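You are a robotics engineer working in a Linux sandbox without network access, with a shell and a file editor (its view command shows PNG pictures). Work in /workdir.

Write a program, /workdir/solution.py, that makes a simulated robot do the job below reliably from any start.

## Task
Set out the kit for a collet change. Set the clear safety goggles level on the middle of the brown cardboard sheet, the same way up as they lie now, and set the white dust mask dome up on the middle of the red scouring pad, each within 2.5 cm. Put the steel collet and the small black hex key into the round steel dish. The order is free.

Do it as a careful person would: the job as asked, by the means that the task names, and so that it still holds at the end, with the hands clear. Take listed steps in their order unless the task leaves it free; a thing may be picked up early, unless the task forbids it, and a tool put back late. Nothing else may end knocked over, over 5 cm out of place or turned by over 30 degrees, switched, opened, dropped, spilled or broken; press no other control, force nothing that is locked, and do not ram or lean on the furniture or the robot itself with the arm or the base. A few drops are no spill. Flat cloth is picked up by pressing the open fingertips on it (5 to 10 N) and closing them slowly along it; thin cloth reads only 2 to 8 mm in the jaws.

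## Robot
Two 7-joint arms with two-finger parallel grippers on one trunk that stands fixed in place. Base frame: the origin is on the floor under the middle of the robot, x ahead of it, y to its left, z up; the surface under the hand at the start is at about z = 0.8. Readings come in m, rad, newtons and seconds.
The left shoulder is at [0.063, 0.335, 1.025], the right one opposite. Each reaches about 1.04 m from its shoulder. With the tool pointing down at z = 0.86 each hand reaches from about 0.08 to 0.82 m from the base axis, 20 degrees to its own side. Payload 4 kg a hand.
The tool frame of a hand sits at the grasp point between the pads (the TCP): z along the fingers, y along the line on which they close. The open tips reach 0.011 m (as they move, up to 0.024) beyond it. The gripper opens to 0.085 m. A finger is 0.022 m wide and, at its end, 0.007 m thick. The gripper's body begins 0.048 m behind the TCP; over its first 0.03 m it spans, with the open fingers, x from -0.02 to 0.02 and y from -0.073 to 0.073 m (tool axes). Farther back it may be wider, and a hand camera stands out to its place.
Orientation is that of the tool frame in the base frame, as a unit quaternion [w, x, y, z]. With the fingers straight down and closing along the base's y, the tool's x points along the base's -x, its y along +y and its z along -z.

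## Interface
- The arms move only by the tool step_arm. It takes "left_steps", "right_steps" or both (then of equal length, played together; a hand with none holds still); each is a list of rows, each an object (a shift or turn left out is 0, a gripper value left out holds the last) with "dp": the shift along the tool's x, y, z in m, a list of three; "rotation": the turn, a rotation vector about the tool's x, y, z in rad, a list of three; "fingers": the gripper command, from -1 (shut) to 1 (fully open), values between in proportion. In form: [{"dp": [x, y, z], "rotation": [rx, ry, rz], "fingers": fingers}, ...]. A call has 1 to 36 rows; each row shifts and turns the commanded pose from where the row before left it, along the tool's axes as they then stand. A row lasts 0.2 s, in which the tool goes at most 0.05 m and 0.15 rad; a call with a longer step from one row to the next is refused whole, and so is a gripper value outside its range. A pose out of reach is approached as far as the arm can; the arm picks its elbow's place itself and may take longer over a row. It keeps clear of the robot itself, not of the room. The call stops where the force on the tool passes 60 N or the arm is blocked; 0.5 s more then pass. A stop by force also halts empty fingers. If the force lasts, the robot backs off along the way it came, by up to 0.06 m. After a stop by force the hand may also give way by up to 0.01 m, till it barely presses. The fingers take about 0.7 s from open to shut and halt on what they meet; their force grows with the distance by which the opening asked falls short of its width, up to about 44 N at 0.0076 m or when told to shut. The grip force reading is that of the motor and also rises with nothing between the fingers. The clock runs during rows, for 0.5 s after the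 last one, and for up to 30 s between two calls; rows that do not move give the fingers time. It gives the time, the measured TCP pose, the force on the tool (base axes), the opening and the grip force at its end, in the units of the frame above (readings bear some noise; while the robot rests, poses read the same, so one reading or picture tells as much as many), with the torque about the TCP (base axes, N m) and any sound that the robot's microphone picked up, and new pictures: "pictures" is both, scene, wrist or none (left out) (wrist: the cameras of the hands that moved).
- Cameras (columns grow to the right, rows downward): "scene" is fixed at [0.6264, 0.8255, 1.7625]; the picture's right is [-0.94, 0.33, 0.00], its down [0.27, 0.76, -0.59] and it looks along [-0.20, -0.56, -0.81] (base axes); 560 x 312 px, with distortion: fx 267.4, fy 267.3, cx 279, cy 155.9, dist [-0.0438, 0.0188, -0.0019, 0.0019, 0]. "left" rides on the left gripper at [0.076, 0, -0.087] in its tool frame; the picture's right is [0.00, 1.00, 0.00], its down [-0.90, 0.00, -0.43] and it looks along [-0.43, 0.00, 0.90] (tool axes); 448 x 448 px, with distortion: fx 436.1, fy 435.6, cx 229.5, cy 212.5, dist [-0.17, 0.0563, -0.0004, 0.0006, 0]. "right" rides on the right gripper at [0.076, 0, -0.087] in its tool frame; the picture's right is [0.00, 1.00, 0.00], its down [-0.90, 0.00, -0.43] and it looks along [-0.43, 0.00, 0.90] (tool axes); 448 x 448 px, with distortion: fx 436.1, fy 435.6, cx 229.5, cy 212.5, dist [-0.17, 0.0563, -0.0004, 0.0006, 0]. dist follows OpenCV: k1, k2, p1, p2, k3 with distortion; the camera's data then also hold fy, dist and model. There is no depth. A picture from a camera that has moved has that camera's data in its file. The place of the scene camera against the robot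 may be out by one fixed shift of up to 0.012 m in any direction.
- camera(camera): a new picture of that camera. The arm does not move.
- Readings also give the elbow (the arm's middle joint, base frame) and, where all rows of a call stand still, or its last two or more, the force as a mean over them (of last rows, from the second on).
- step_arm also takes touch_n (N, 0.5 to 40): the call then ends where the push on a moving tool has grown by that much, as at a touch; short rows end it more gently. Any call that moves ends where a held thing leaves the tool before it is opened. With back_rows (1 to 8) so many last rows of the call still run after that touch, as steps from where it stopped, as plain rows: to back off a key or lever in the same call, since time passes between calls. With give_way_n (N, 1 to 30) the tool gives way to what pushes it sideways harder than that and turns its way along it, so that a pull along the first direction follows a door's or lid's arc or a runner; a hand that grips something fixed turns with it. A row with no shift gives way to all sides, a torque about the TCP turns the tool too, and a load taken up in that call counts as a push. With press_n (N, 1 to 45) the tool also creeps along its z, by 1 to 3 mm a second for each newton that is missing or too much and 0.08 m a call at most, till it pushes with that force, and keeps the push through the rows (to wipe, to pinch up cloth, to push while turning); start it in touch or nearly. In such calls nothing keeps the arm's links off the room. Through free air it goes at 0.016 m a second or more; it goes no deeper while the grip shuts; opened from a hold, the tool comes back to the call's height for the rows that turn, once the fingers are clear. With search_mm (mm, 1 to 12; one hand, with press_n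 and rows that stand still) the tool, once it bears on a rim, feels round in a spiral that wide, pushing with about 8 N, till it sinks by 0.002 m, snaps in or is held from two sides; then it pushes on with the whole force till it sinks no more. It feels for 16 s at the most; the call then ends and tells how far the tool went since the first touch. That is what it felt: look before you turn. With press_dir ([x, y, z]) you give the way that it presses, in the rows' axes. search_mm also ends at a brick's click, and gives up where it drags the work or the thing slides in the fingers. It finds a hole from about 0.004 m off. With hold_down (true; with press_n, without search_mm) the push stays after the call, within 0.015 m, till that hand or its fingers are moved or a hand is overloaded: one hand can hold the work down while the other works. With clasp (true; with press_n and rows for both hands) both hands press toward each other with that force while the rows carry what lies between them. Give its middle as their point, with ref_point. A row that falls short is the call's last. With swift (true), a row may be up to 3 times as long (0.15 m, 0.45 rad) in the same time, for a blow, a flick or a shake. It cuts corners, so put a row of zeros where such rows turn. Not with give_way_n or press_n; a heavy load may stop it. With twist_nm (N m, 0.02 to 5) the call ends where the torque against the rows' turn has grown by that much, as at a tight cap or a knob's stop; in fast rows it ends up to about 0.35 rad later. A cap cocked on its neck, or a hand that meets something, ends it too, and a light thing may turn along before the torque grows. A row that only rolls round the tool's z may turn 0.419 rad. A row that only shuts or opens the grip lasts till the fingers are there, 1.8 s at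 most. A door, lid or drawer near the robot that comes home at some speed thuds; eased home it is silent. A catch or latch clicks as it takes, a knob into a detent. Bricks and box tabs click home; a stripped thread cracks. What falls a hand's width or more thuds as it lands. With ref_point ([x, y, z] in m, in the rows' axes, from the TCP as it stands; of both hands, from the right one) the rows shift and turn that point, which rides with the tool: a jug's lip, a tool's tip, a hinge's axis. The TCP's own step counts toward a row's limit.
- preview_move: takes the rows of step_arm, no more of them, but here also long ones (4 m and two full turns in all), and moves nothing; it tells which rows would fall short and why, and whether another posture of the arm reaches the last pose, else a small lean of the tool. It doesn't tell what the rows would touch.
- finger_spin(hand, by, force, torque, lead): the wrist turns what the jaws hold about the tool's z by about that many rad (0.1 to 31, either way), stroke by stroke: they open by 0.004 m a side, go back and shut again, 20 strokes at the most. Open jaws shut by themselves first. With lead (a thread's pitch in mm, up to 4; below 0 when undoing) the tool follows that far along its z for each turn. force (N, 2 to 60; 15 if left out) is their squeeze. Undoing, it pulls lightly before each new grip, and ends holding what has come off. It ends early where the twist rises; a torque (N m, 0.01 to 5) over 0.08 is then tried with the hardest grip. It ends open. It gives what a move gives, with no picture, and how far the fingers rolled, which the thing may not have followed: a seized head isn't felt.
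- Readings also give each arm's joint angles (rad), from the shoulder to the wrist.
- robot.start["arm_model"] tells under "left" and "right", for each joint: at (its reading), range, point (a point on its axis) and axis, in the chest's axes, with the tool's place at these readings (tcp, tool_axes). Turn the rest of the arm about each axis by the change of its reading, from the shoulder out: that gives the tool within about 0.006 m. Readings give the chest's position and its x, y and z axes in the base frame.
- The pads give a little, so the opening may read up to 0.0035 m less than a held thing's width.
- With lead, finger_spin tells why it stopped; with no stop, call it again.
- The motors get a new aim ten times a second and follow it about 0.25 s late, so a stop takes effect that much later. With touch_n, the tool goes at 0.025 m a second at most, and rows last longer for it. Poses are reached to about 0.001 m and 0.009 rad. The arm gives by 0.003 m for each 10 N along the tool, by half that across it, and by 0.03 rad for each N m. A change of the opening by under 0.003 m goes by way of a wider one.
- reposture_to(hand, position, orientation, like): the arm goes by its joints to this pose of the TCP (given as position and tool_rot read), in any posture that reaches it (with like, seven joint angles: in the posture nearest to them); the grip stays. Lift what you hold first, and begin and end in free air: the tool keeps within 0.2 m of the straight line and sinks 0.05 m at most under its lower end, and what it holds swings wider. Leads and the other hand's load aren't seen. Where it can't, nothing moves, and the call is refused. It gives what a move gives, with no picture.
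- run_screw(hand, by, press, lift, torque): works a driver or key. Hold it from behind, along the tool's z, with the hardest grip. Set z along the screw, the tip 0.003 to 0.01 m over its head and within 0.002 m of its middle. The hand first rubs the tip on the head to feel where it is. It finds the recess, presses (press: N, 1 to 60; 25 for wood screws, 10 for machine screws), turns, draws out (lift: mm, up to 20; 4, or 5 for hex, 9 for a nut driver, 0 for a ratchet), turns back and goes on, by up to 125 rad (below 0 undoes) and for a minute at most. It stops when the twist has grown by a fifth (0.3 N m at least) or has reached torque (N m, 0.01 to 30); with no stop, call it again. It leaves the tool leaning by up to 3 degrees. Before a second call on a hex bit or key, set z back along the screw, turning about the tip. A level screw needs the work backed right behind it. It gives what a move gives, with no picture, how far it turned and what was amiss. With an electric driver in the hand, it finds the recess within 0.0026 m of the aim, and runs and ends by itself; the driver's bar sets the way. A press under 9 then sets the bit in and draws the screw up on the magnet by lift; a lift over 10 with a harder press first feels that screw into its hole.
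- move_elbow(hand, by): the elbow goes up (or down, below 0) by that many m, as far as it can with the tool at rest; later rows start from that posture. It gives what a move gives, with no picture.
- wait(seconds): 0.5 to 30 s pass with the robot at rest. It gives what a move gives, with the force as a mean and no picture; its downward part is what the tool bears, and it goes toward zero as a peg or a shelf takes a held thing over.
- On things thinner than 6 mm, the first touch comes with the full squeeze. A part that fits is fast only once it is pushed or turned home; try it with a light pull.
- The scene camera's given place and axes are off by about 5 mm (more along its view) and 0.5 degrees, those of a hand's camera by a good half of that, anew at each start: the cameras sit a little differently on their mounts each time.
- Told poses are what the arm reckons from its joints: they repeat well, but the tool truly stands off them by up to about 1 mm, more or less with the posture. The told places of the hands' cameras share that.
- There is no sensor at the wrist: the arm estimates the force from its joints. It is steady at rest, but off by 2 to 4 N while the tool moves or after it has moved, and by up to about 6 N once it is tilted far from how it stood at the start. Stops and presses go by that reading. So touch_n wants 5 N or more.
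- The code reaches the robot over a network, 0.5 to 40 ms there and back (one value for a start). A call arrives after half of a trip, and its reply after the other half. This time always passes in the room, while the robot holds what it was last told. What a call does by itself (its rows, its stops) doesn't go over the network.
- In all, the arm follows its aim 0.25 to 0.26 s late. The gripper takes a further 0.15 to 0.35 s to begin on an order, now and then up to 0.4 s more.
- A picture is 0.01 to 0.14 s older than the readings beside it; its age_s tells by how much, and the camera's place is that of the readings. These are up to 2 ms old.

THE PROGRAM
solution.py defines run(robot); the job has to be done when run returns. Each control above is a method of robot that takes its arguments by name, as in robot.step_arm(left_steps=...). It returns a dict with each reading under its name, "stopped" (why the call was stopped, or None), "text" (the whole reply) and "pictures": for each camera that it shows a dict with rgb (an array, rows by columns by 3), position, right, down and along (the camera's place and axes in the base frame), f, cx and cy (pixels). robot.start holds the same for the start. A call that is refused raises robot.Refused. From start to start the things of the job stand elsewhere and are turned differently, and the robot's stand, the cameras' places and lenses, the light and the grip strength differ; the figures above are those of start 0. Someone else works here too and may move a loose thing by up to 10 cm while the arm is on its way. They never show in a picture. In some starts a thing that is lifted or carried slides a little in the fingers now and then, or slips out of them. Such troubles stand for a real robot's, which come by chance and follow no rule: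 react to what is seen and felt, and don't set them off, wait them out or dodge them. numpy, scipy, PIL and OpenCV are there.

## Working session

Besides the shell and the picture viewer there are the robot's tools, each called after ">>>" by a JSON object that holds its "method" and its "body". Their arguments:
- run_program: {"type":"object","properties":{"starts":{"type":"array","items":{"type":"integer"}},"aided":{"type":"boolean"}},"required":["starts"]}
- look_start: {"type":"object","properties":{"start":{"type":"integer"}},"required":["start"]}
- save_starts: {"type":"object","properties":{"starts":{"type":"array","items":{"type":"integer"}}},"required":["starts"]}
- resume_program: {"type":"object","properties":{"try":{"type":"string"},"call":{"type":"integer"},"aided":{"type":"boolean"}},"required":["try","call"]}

Start 0 reads:
clock: 0.0
left_position: [0.3664, 0.0851, 1.1529]
left_tool_rot: [0.001, 0.001, 1.0, 0.0]
left_ft_force: [0.0, 0.0, 0.0]
left_ft_torque: [0.0, 0.0, 0.0]
left_grip_width: 0.0853
left_grasp_force: 0.1
left_joint angles: [0.527, 0.195, -0.188, 1.3, 0.037, 1.648, 2.435]
left_elbow: [0.132, 0.294, 1.4379]
right_position: [0.4621, -0.2862, 1.0916]
right_tool_rot: [0.0, 0.0, 1.0, 0.0]
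right_ft_force: [0.0, 0.0, 0.0]
right_ft_torque: [0.0, 0.0, 0.0]
right_grip_width: 0.0853
right_grasp_force: 0.1
right_joint angles: [-0.716, 0.531, -1.377, 1.433, 0.518, 1.592, 2.52]
right_elbow: [0.2102, -0.4741, 1.391]
chest position: [0.0001, -0.0001, 1.0248]
chest axes: [[1.0, -0.0002, 0.0], [0.0002, 1.0, 0.0], [0.0, 0.0, 1.0]]
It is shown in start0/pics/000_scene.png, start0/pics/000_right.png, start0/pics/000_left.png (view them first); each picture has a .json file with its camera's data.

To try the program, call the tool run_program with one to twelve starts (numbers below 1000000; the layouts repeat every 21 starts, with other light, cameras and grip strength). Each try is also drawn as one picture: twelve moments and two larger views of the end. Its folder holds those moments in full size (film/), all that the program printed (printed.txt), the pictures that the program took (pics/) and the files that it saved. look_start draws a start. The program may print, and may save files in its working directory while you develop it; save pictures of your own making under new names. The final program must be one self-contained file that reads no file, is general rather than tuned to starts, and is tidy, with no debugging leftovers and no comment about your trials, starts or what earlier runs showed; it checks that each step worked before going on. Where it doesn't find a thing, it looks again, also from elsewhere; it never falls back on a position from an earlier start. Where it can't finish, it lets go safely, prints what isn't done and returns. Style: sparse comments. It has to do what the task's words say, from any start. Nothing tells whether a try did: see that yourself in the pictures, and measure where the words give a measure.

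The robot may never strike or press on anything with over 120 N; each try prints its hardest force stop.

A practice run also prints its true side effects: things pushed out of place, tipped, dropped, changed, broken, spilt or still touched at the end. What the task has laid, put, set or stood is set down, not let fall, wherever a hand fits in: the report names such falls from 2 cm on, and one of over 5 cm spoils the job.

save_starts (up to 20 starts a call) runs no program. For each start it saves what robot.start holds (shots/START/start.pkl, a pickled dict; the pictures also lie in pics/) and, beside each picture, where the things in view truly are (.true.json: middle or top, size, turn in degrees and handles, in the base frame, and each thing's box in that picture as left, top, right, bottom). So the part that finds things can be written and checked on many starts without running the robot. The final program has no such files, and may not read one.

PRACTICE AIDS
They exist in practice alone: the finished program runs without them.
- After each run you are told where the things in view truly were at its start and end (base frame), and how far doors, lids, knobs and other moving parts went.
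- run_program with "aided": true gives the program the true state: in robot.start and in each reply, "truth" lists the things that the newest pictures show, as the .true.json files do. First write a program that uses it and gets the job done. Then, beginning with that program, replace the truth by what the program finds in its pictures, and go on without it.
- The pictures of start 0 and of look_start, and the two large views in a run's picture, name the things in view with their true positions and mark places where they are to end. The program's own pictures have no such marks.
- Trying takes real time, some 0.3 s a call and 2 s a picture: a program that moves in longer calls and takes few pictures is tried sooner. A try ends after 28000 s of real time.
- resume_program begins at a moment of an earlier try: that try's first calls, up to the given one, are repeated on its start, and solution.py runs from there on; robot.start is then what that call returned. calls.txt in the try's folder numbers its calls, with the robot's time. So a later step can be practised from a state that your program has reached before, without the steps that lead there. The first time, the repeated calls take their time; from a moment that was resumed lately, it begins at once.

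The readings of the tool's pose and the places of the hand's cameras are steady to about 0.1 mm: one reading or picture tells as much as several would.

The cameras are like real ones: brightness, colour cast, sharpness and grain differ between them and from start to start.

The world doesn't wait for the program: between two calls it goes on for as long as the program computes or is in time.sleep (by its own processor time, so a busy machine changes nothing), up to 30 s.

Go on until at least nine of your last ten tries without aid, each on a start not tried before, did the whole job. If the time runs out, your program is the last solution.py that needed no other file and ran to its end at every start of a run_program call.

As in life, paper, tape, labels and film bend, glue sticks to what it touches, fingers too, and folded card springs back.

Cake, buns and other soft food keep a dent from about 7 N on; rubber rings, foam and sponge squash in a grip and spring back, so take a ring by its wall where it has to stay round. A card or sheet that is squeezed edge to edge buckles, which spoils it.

```bash
cd /workdir; ls -laR . | head -50; cat start0/pics/*.json; nproc; free -g; python3 -c "import cv2, numpy, scipy, sys; print(cv2.__version__, numpy.__version__, scipy.__version__, sys.version)"; pip list 2>/dev/null
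```

```text
.:
total 16
drwxr-xr-x  4 agent agent 4096 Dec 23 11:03 .
drwxr-xr-x 22 root  root  4096 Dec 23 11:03 ..
drwxr-xr-x  2 agent agent 4096 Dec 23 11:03 pics
drwxr-xr-x  3 agent agent 4096 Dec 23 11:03 start0

./pics:
total 8
drwxr-xr-x 2 agent agent 4096 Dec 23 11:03 .
drwxr-xr-x 4 agent agent 4096 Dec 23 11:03 ..

./start0:
total 12
drwxr-xr-x 3 agent agent 4096 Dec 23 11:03 .
drwxr-xr-x 4 agent agent 4096 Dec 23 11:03 ..
drwxr-xr-x 2 agent agent 4096 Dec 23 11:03 pics

./start0/pics:
total 800
drwxr-xr-x 2 agent agent   4096 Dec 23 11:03 .
drwxr-xr-x 3 agent agent   4096 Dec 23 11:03 ..
-rw-r--r-- 1 agent agent    274 Jan  1  1970 000_left.json
-rw-r--r-- 1 agent agent 238437 Jan  1  1970 000_left.png
-rw-r--r-- 1 agent agent    272 Jan  1  1970 000_right.json
-rw-r--r-- 1 agent agent 253923 Jan  1  1970 000_right.png
-rw-r--r-- 1 agent agent    275 Jan  1  1970 000_scene.json
-rw-r--r-- 1 agent agent 302095 Jan  1  1970 000_scene.png
{"position": [0.2903, 0.0851, 1.2393], "right": [0.0018, 1.0, -0.0002], "down": [0.9018, -0.0015, 0.4321], "along": [0.4321, -0.0009, -0.9018], "f": 436.1, "cx": 229.5, "cy": 212.5, "fy": 435.6, "dist": [-0.17, 0.0563, -0.0004, 0.0006, 0], "model": "radial", "age_s": 0.016}{"position": [0.3855, -0.2872, 1.1778], "right": [0.0009, 1.0, 0.0008], "down": [0.9019, -0.0012, 0.4321], "along": [0.4321, 0.0003, -0.9019], "f": 436.1, "cx": 229.5, "cy": 212.5, "fy": 435.6, "dist": [-0.17, 0.0563, -0.0004, 0.0006, 0], "model": "radial", "age_s": 0.04}{"position": [0.6264, 0.8255, 1.7625], "right": [-0.9436, 0.3311, 0.0], "down": [0.2676, 0.7626, -0.589], "along": [-0.195, -0.5558, -0.8081], "f": 267.4, "cx": 279.0, "cy": 155.9, "fy": 267.3, "dist": [-0.0438, 0.0188, -0.0019, 0.0019, 0], "model": "radial", "age_s": 0.031}2
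               total        used        free      shared  buff/cache   available
Mem:               3           0           3           0           0           3
Swap:              0           0           0
4.12.0 2.3.5 1.16.1 3.13.15 (main, Aug  5 2026, 12:25:43) [GCC 15.3.0]
```

View /workdir/start0/pics/000_scene.png

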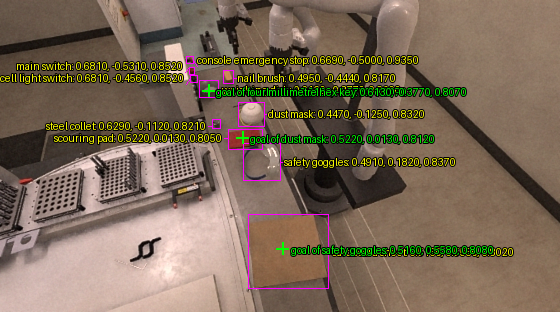

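View /workdir/start0/pics/000_right.png

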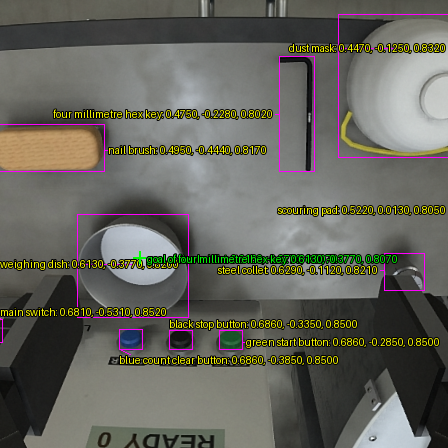

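View /workdir/start0/pics/000_left.png

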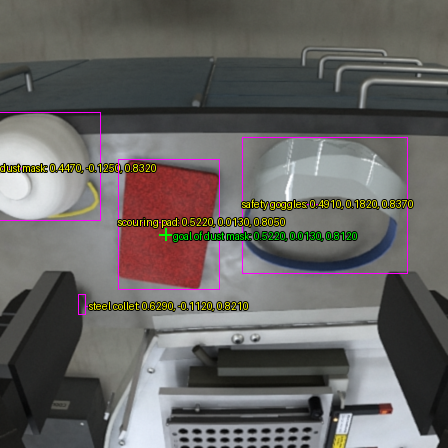

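>>> {"method": "save_starts", "body": {"starts": [0,1,2,3,4,5,6,7,8,9,10,11,12,13,14,15,16,17,18,19]}}

```text
shots/0: start.pkl, pics/000_scene.true.json, pics/000_right.true.json, pics/000_left.true.json
shots/1: start.pkl, pics/000_scene.true.json, pics/000_right.true.json, pics/000_left.true.json
shots/2: start.pkl, pics/000_scene.true.json, pics/000_right.true.json, pics/000_left.true.json
shots/3: start.pkl, pics/000_scene.true.json, pics/000_right.true.json, pics/000_left.true.json
shots/4: start.pkl, pics/000_scene.true.json, pics/000_right.true.json, pics/000_left.true.json
shots/5: start.pkl, pics/000_scene.true.json, pics/000_right.true.json, pics/000_left.true.json
shots/6: start.pkl, pics/000_scene.true.json, pics/000_right.true.json, pics/000_left.true.json
shots/7: start.pkl, pics/000_scene.true.json, pics/000_right.true.json, pics/000_left.true.json
shots/8: start.pkl, pics/000_scene.true.json, pics/000_right.true.json, pics/000_left.true.json
shots/9: start.pkl, pics/000_scene.true.json, pics/000_right.true.json, pics/000_left.true.json
shots/10: start.pkl, pics/000_scene.true.json, pics/000_right.true.json, pics/000_left.true.json
shots/11: start.pkl, pics/000_scene.true.json, pics/000_right.true.json, pics/000_left.true.json
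shots/12: start.pkl, pics/000_scene.true.json, pics/000_right.true.json, pics/000_left.true.json
shots/13: start.pkl, pics/000_scene.true.json, pics/000_right.true.json, pics/000_left.true.json
shots/14: start.pkl, pics/000_scene.true.json, pics/000_right.true.json, pics/000_left.true.json
shots/15: start.pkl, pics/000_scene.true.json, pics/000_right.true.json, pics/000_left.true.json
shots/16: start.pkl, pics/000_scene.true.json, pics/000_right.true.json, pics/000_left.true.json
shots/17: start.pkl, pics/000_scene.true.json, pics/000_right.true.json, pics/000_left.true.json
shots/18: start.pkl, pics/000_scene.true.json, pics/000_right.true.json, pics/000_left.true.json
shots/19: start.pkl, pics/000_scene.true.json, pics/000_right.true.json, pics/000_left.true.json
```

```bash
cd /workdir; ls -R shots/0; cat shots/0/pics/000_scene.true.json; echo; cat shots/0/pics/000_right.true.json; echo; python3 -c "
import pickle
d=pickle.load(open('shots/0/start.pkl','rb'))
for k,v in d.items():
    if k=='pictures':
        for c,p in v.items(): print(c,{a:(b.shape if a=='rgb' else b) for a,b in p.items()})
    else: print(k,':',v)
"
```

```text
shots/0:
pics
start.pkl

shots/0/pics:
000_left.json
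000_left.png
000_left.true.json
000_right.json
000_right.png
000_right.true.json
000_scene.json
000_scene.png
000_scene.true.json
{"time_s": 0.0, "things": [{"name": "safety goggles", "centre": [0.491, 0.182, 0.837], "size": [0.164, 0.159, 0.076], "yaw": -95.0, "tilt": 1, "foot_top_z": [0.799, 0.876], "box": [243, 143, 280, 180]}, {"name": "cardboard sheet", "centre": [0.516, 0.558, 0.802], "size": [0.25, 0.23, 0.005], "yaw": 169.0, "tilt": 0, "foot_top_z": [0.8, 0.805], "box": [248, 214, 328, 288]}, {"name": "dust mask", "centre": [0.447, -0.125, 0.832], "size": [0.122, 0.116, 0.063], "yaw": -88.0, "tilt": 0, "foot_top_z": [0.8, 0.863], "box": [238, 102, 264, 126]}, {"name": "scouring pad", "centre": [0.522, 0.013, 0.805], "size": [0.15, 0.1, 0.009], "yaw": -10.0, "tilt": 0, "foot_top_z": [0.8, 0.809], "box": [228, 129, 262, 149]}, {"name": "steel collet", "centre": [0.629, -0.112, 0.821], "size": [0.033, 0.033, 0.042], "yaw": 44.0, "tilt": 0, "foot_top_z": [0.8, 0.842], "box": [212, 119, 220, 128]}, {"name": "weighing dish", "centre": [0.613, -0.377, 0.82], "size": [0.104, 0.101, 0.041], "yaw": -150.0, "tilt": 0, "foot_top_z": [0.8, 0.841], "box": [199, 80, 218, 97]}, {"name": "four millimetre hex key", "centre": [0.475, -0.228, 0.802], "size": [0.102, 0.028, 0.004], "yaw": 3.0, "tilt": 0, "foot_top_z": [0.8, 0.804]}, {"name": "nail brush", "centre": [0.495, -0.444, 0.817], "size": [0.095, 0.036, 0.034], "yaw": -90.0, "tilt": 0, "foot_top_z": [0.8, 0.834], "box": [223, 70, 233, 83]}, {"name": "green start button", "centre": [0.686, -0.285, 0.85], "handles": [[0.68, -0.285, 0.85]], "moves": "slides", "axis": [1.0, 0.0, 0.0], "now": -0.0, "shut_open": [0.0, 0.004]}, {"name": "black stop button", "centre": [0.686, -0.335, 0.85], "handles": [[0.68, -0.335, 0.85]], "moves":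 "slides", "axis": [1.0, 0.0, 0.0], "now": -0.0, "shut_open": [0.0, 0.004]}, {"name": "console emergency stop", "centre": [0.669, -0.5, 0.935], "handles": [[0.664, -0.5, 0.935]], "moves": "slides", "axis": [1.0, 0.0, 0.0], "now": 0.0, "shut_open": [0.0, 0.008], "box": [186, 56, 193, 63]}, {"name": "blue count clear button", "centre": [0.686, -0.385, 0.85], "handles": [[0.68, -0.385, 0.85]], "moves": "slides", "axis": [1.0, 0.0, 0.0], "now": -0.0, "shut_open": [0.0, 0.004]}, {"name": "cell light switch", "centre": [0.681, -0.456, 0.852], "handles": [[0.675, -0.455, 0.852]], "moves": "turns", "axis": [1.0, 0.0, 0.0], "pivot": [0.694, -0.455, 0.852], "now": 90.0, "shut_open": [0.0, 90.0], "box": [190, 75, 197, 82]}, {"name": "main switch", "centre": [0.681, -0.531, 0.852], "handles": [[0.675, -0.53, 0.852]], "moves": "turns", "axis": [1.0, 0.0, 0.0], "pivot": [0.694, -0.53, 0.852], "now": 90.0, "shut_open": [0.0, 90.0], "box": [189, 67, 194, 74]}]}
{"time_s": 0.0, "things": [{"name": "safety goggles", "centre": [0.491, 0.182, 0.837], "size": [0.164, 0.159, 0.076], "yaw": -95.0, "tilt": 1, "foot_top_z": [0.799, 0.876]}, {"name": "cardboard sheet", "centre": [0.516, 0.558, 0.802], "size": [0.25, 0.23, 0.005], "yaw": 169.0, "tilt": 0, "foot_top_z": [0.8, 0.805]}, {"name": "dust mask", "centre": [0.447, -0.125, 0.832], "size": [0.122, 0.116, 0.063], "yaw": -88.0, "tilt": 0, "foot_top_z": [0.8, 0.863], "box": [338, 14, 476, 157]}, {"name": "scouring pad", "centre": [0.522, 0.013, 0.805], "size": [0.15, 0.1, 0.009], "yaw": -10.0, "tilt": 0, "foot_top_z": [0.8, 0.809], "box": [462, 192, 476, 234]}, {"name": "steel collet", "centre": [0.629, -0.112, 0.821], "size": [0.033, 0.033, 0.042], "yaw": 44.0, "tilt": 0, "foot_top_z": [0.8, 0.842], "box": [384, 253, 424, 290]}, {"name": "weighing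 dish", "centre": [0.613, -0.377, 0.82], "size": [0.104, 0.101, 0.041], "yaw": -150.0, "tilt": 0, "foot_top_z": [0.8, 0.841], "box": [77, 214, 188, 317]}, {"name": "four millimetre hex key", "centre": [0.475, -0.228, 0.802], "size": [0.102, 0.028, 0.004], "yaw": 3.0, "tilt": 0, "foot_top_z": [0.8, 0.804], "box": [279, 56, 314, 171]}, {"name": "nail brush", "centre": [0.495, -0.444, 0.817], "size": [0.095, 0.036, 0.034], "yaw": -90.0, "tilt": 0, "foot_top_z": [0.8, 0.834], "box": [-8, 124, 104, 171]}, {"name": "green start button", "centre": [0.686, -0.285, 0.85], "handles": [[0.68, -0.285, 0.85]], "moves": "slides", "axis": [1.0, 0.0, 0.0], "now": -0.0, "shut_open": [0.0, 0.004], "box": [219, 330, 242, 349]}, {"name": "black stop button", "centre": [0.686, -0.335, 0.85], "handles": [[0.68, -0.335, 0.85]], "moves": "slides", "axis": [1.0, 0.0, 0.0], "now": -0.0, "shut_open": [0.0, 0.004], "box": [169, 330, 192, 349]}, {"name": "console emergency stop", "centre": [0.669, -0.5, 0.935], "handles": [[0.664, -0.5, 0.935]], "moves": "slides", "axis": [1.0, 0.0, 0.0], "now": 0.0, "shut_open": [0.0, 0.008]}, {"name": "blue count clear button", "centre": [0.686, -0.385, 0.85], "handles": [[0.68, -0.385, 0.85]], "moves": "slides", "axis": [1.0, 0.0, 0.0], "now": -0.0, "shut_open": [0.0, 0.004], "box": [119, 329, 142, 349]}, {"name": "cell light switch", "centre": [0.681, -0.456, 0.852], "handles": [[0.675, -0.455, 0.852]], "moves": "turns", "axis": [1.0, 0.0, 0.0], "pivot": [0.694, -0.455, 0.852], "now": 90.0, "shut_open": [0.0, 90.0]}, {"name": "main switch", "centre": [0.681, -0.531, 0.852], "handles": [[0.675, -0.53, 0.852]], "moves": "turns", "axis": [1.0, 0.0, 0.0], "pivot": [0.694, -0.53, 0.852], "now": 90.0, "shut_open": [0.0, 90.0], "box": [-14, 319, 2, 342]}]}
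stopped : None
text : clock: 0.0
left_position: [0.3664, 0.0851, 1.1529]
left_tool_rot: [0.001, 0.001, 1.0, 0.0]
left_ft_force: [0.0, 0.0, 0.0]
left_ft_torque: [0.0, 0.0, 0.0]
left_grip_width: 0.0853
left_grasp_force: 0.1
left_joint angles: [0.527, 0.195, -0.188, 1.3, 0.037, 1.648, 2.435]
left_elbow: [0.132, 0.294, 1.4379]
right_position: [0.4621, -0.2862, 1.0916]
right_tool_rot: [0.0, 0.0, 1.0, 0.0]
right_ft_force: [0.0, 0.0, 0.0]
right_ft_torque: [0.0, 0.0, 0.0]
right_grip_width: 0.0853
right_grasp_force: 0.1
right_joint angles: [-0.716, 0.531, -1.377, 1.433, 0.518, 1.592, 2.52]
right_elbow: [0.2102, -0.4741, 1.391]
chest position: [0.0001, -0.0001, 1.0248]
chest axes: [[1.0, -0.0002, 0.0], [0.0002, 1.0, 0.0], [0.0, 0.0, 1.0]]
clock : 0.0
left_position : [0.3664, 0.0851, 1.1529]
left_tool_rot : [0.001, 0.001, 1.0, 0.0]
left_ft_force : [0.0, 0.0, 0.0]
left_ft_torque : [0.0, 0.0, 0.0]
left_grip_width : 0.0853
left_grasp_force : 0.1
left_joint angles : [0.527, 0.195, -0.188, 1.3, 0.037, 1.648, 2.435]
left_elbow : [0.132, 0.294, 1.4379]
right_position : [0.4621, -0.2862, 1.0916]
right_tool_rot : [0.0, 0.0, 1.0, 0.0]
right_ft_force : [0.0, 0.0, 0.0]
right_ft_torque : [0.0, 0.0, 0.0]
right_grip_width : 0.0853
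right_grasp_force : 0.1
right_joint angles : [-0.716, 0.531, -1.377, 1.433, 0.518, 1.592, 2.52]
right_elbow : [0.2102, -0.4741, 1.391]
chest position : [0.0001, -0.0001, 1.0248]
chest axes : [[1.0, -0.0002, 0.0], [0.0002, 1.0, 0.0], [0.0, 0.0, 1.0]]
scene {'position': array([0.6264, 0.8255, 1.7625]), 'right': array([-0.9436,  0.3311,  0.    ]), 'down': array([ 0.2676,  0.7626, -0.589 ]), 'along': array([-0.195 , -0.5558, -0.8081]), 'f': 267.4, 'cx': 279.0, 'cy': 155.9, 'fy': 267.3, 'dist': array([-0.0438,  0.0188, -0.0019,  0.0019,  0.    ]), 'model': 'radial', 'age_s': 0.031, 'rgb': (312, 560, 3)}
right {'position': array([ 0.3855, -0.2872,  1.1778]), 'right': array([9.e-04, 1.e+00, 8.e-04]), 'down': array([ 0.9019, -0.0012,  0.4321]), 'along': array([ 4.321e-01,  3.000e-04, -9.019e-01]), 'f': 436.1, 'cx': 229.5, 'cy': 212.5, 'fy': 435.6, 'dist': array([-0.17  ,  0.0563, -0.0004,  0.0006,  0.    ]), 'model': 'radial', 'age_s': 0.04, 'rgb': (448, 448, 3)}
left {'position': array([0.2903, 0.0851, 1.2393]), 'right': array([ 1.8e-03,  1.0e+00, -2.0e-04]), 'down': array([ 0.9018, -0.0015,  0.4321]), 'along': array([ 4.321e-01, -9.000e-04, -9.018e-01]), 'f': 436.1, 'cx': 229.5, 'cy': 212.5, 'fy': 435.6, 'dist': array([-0.17  ,  0.0563, -0.0004,  0.0006,  0.    ]), 'model': 'radial', 'age_s': 0.016, 'rgb': (448, 448, 3)}
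arm_model : {'left': {'at': [0.52639, 0.19513, -0.18762, 1.30062, 0.03665, 1.64794, 2.43561], 'range': [[-3.05433, 3.05433], [-2.19911, 2.19911], [-3.05433, 3.05433], [0.03491, 2.53073], [-3.05433, 3.05433], [-2.04204, 2.04204], [-3.05433, 3.05433]], 'point': [[0.06, 0.33, -0.1284], [0.0627, 0.3346, 0.0], [0.1012, 0.3197, 0.2064], [0.1323, 0.2944, 0.413], [0.286, 0.1544, 0.4295], [0.3662, 0.0857, 0.4378], [0.3662, 0.0855, 0.2704]], 'axis': [[0.0, 0.0, -1.0], [0.5024, 0.8647, 0.0], [0.1676, -0.0974, 0.981], [0.6518, 0.7576, -0.0362], [0.7576, -0.6481, 0.0782], [0.65, 0.7599, 0.0004], [0.0011, -0.0004, -1.0]], 'slides': [False, False, False, False, False, False, False], 'tcp': [0.3664, 0.0854, 0.1283], 'tool_axes': [[-1.0, 0.0016, -0.0011], [0.0016, 1.0, -0.0004], [0.0011, -0.0004, -1.0]]}, 'right': {'at': [-0.71489, 0.52971, -1.37759, 1.43326, 0.51906, 1.59209, 2.52078], 'range': [[-3.05433, 3.05433], [-2.19911, 2.19911], [-3.05433, 3.05433], [0.03491, 2.53073], [-3.05433, 3.05433], [-2.04204, 2.04204], [-3.05433, 3.05433]], 'point': [[0.06, -0.33, -0.1284], [0.0565, -0.3341, 0.0], [0.1326, -0.4086, 0.1815], [0.2096, -0.4738, 0.3662], [0.3759, -0.3482, 0.374], [0.462, -0.2865, 0.3764], [0.462, -0.2863, 0.2089]], 'axis': [[0.0, 0.0, 1.0], [0.6555, 0.7552, 0.0], [-0.3816, 0.3312, -0.8629], [-0.5136, 0.7002, 0.4959], [-0.8135, -0.5811, -0.0222], [-0.5812, 0.8137, -0.0001], [-0.0007, -0.0004, 1.0]], 'slides': [False, False, False, False, False, False, False], 'tcp': [0.4621, -0.2862, 0.0669], 'tool_axes': [[-1.0, 0.0006, -0.0007], [0.0006, 1.0, 0.0004], [0.0007, 0.0004, -1.0]]}}
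```

>>> {"method": "save_starts", "body": {"starts": [20,21,22,23,24,25,26,27,28,29,30,31,32,33,34,35,36,37,38,39]}}

```text
shots/20: start.pkl, pics/000_scene.true.json, pics/000_right.true.json, pics/000_left.true.json
shots/21: start.pkl, pics/000_scene.true.json, pics/000_right.true.json, pics/000_left.true.json
shots/22: start.pkl, pics/000_scene.true.json, pics/000_right.true.json, pics/000_left.true.json
shots/23: start.pkl, pics/000_scene.true.json, pics/000_right.true.json, pics/000_left.true.json
shots/24: start.pkl, pics/000_scene.true.json, pics/000_right.true.json, pics/000_left.true.json
shots/25: start.pkl, pics/000_scene.true.json, pics/000_right.true.json, pics/000_left.true.json
shots/26: start.pkl, pics/000_scene.true.json, pics/000_right.true.json, pics/000_left.true.json
shots/27: start.pkl, pics/000_scene.true.json, pics/000_right.true.json, pics/000_left.true.json
shots/28: start.pkl, pics/000_scene.true.json, pics/000_right.true.json, pics/000_left.true.json
shots/29: start.pkl, pics/000_scene.true.json, pics/000_right.true.json, pics/000_left.true.json
shots/30: start.pkl, pics/000_scene.true.json, pics/000_right.true.json, pics/000_left.true.json
shots/31: start.pkl, pics/000_scene.true.json, pics/000_right.true.json, pics/000_left.true.json
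shots/32: start.pkl, pics/000_scene.true.json, pics/000_right.true.json, pics/000_left.true.json
shots/33: start.pkl, pics/000_scene.true.json, pics/000_right.true.json, pics/000_left.true.json
shots/34: start.pkl, pics/000_scene.true.json, pics/000_right.true.json, pics/000_left.true.json
shots/35: start.pkl, pics/000_scene.true.json, pics/000_right.true.json, pics/000_left.true.json
shots/36: start.pkl, pics/000_scene.true.json, pics/000_right.true.json, pics/000_left.true.json
shots/37: start.pkl, pics/000_scene.true.json, pics/000_right.true.json, pics/000_left.true.json
shots/38: start.pkl, pics/000_scene.true.json, pics/000_right.true.json, pics/000_left.true.json
shots/39: start.pkl, pics/000_scene.true.json, pics/000_right.true.json, pics/000_left.true.json
```

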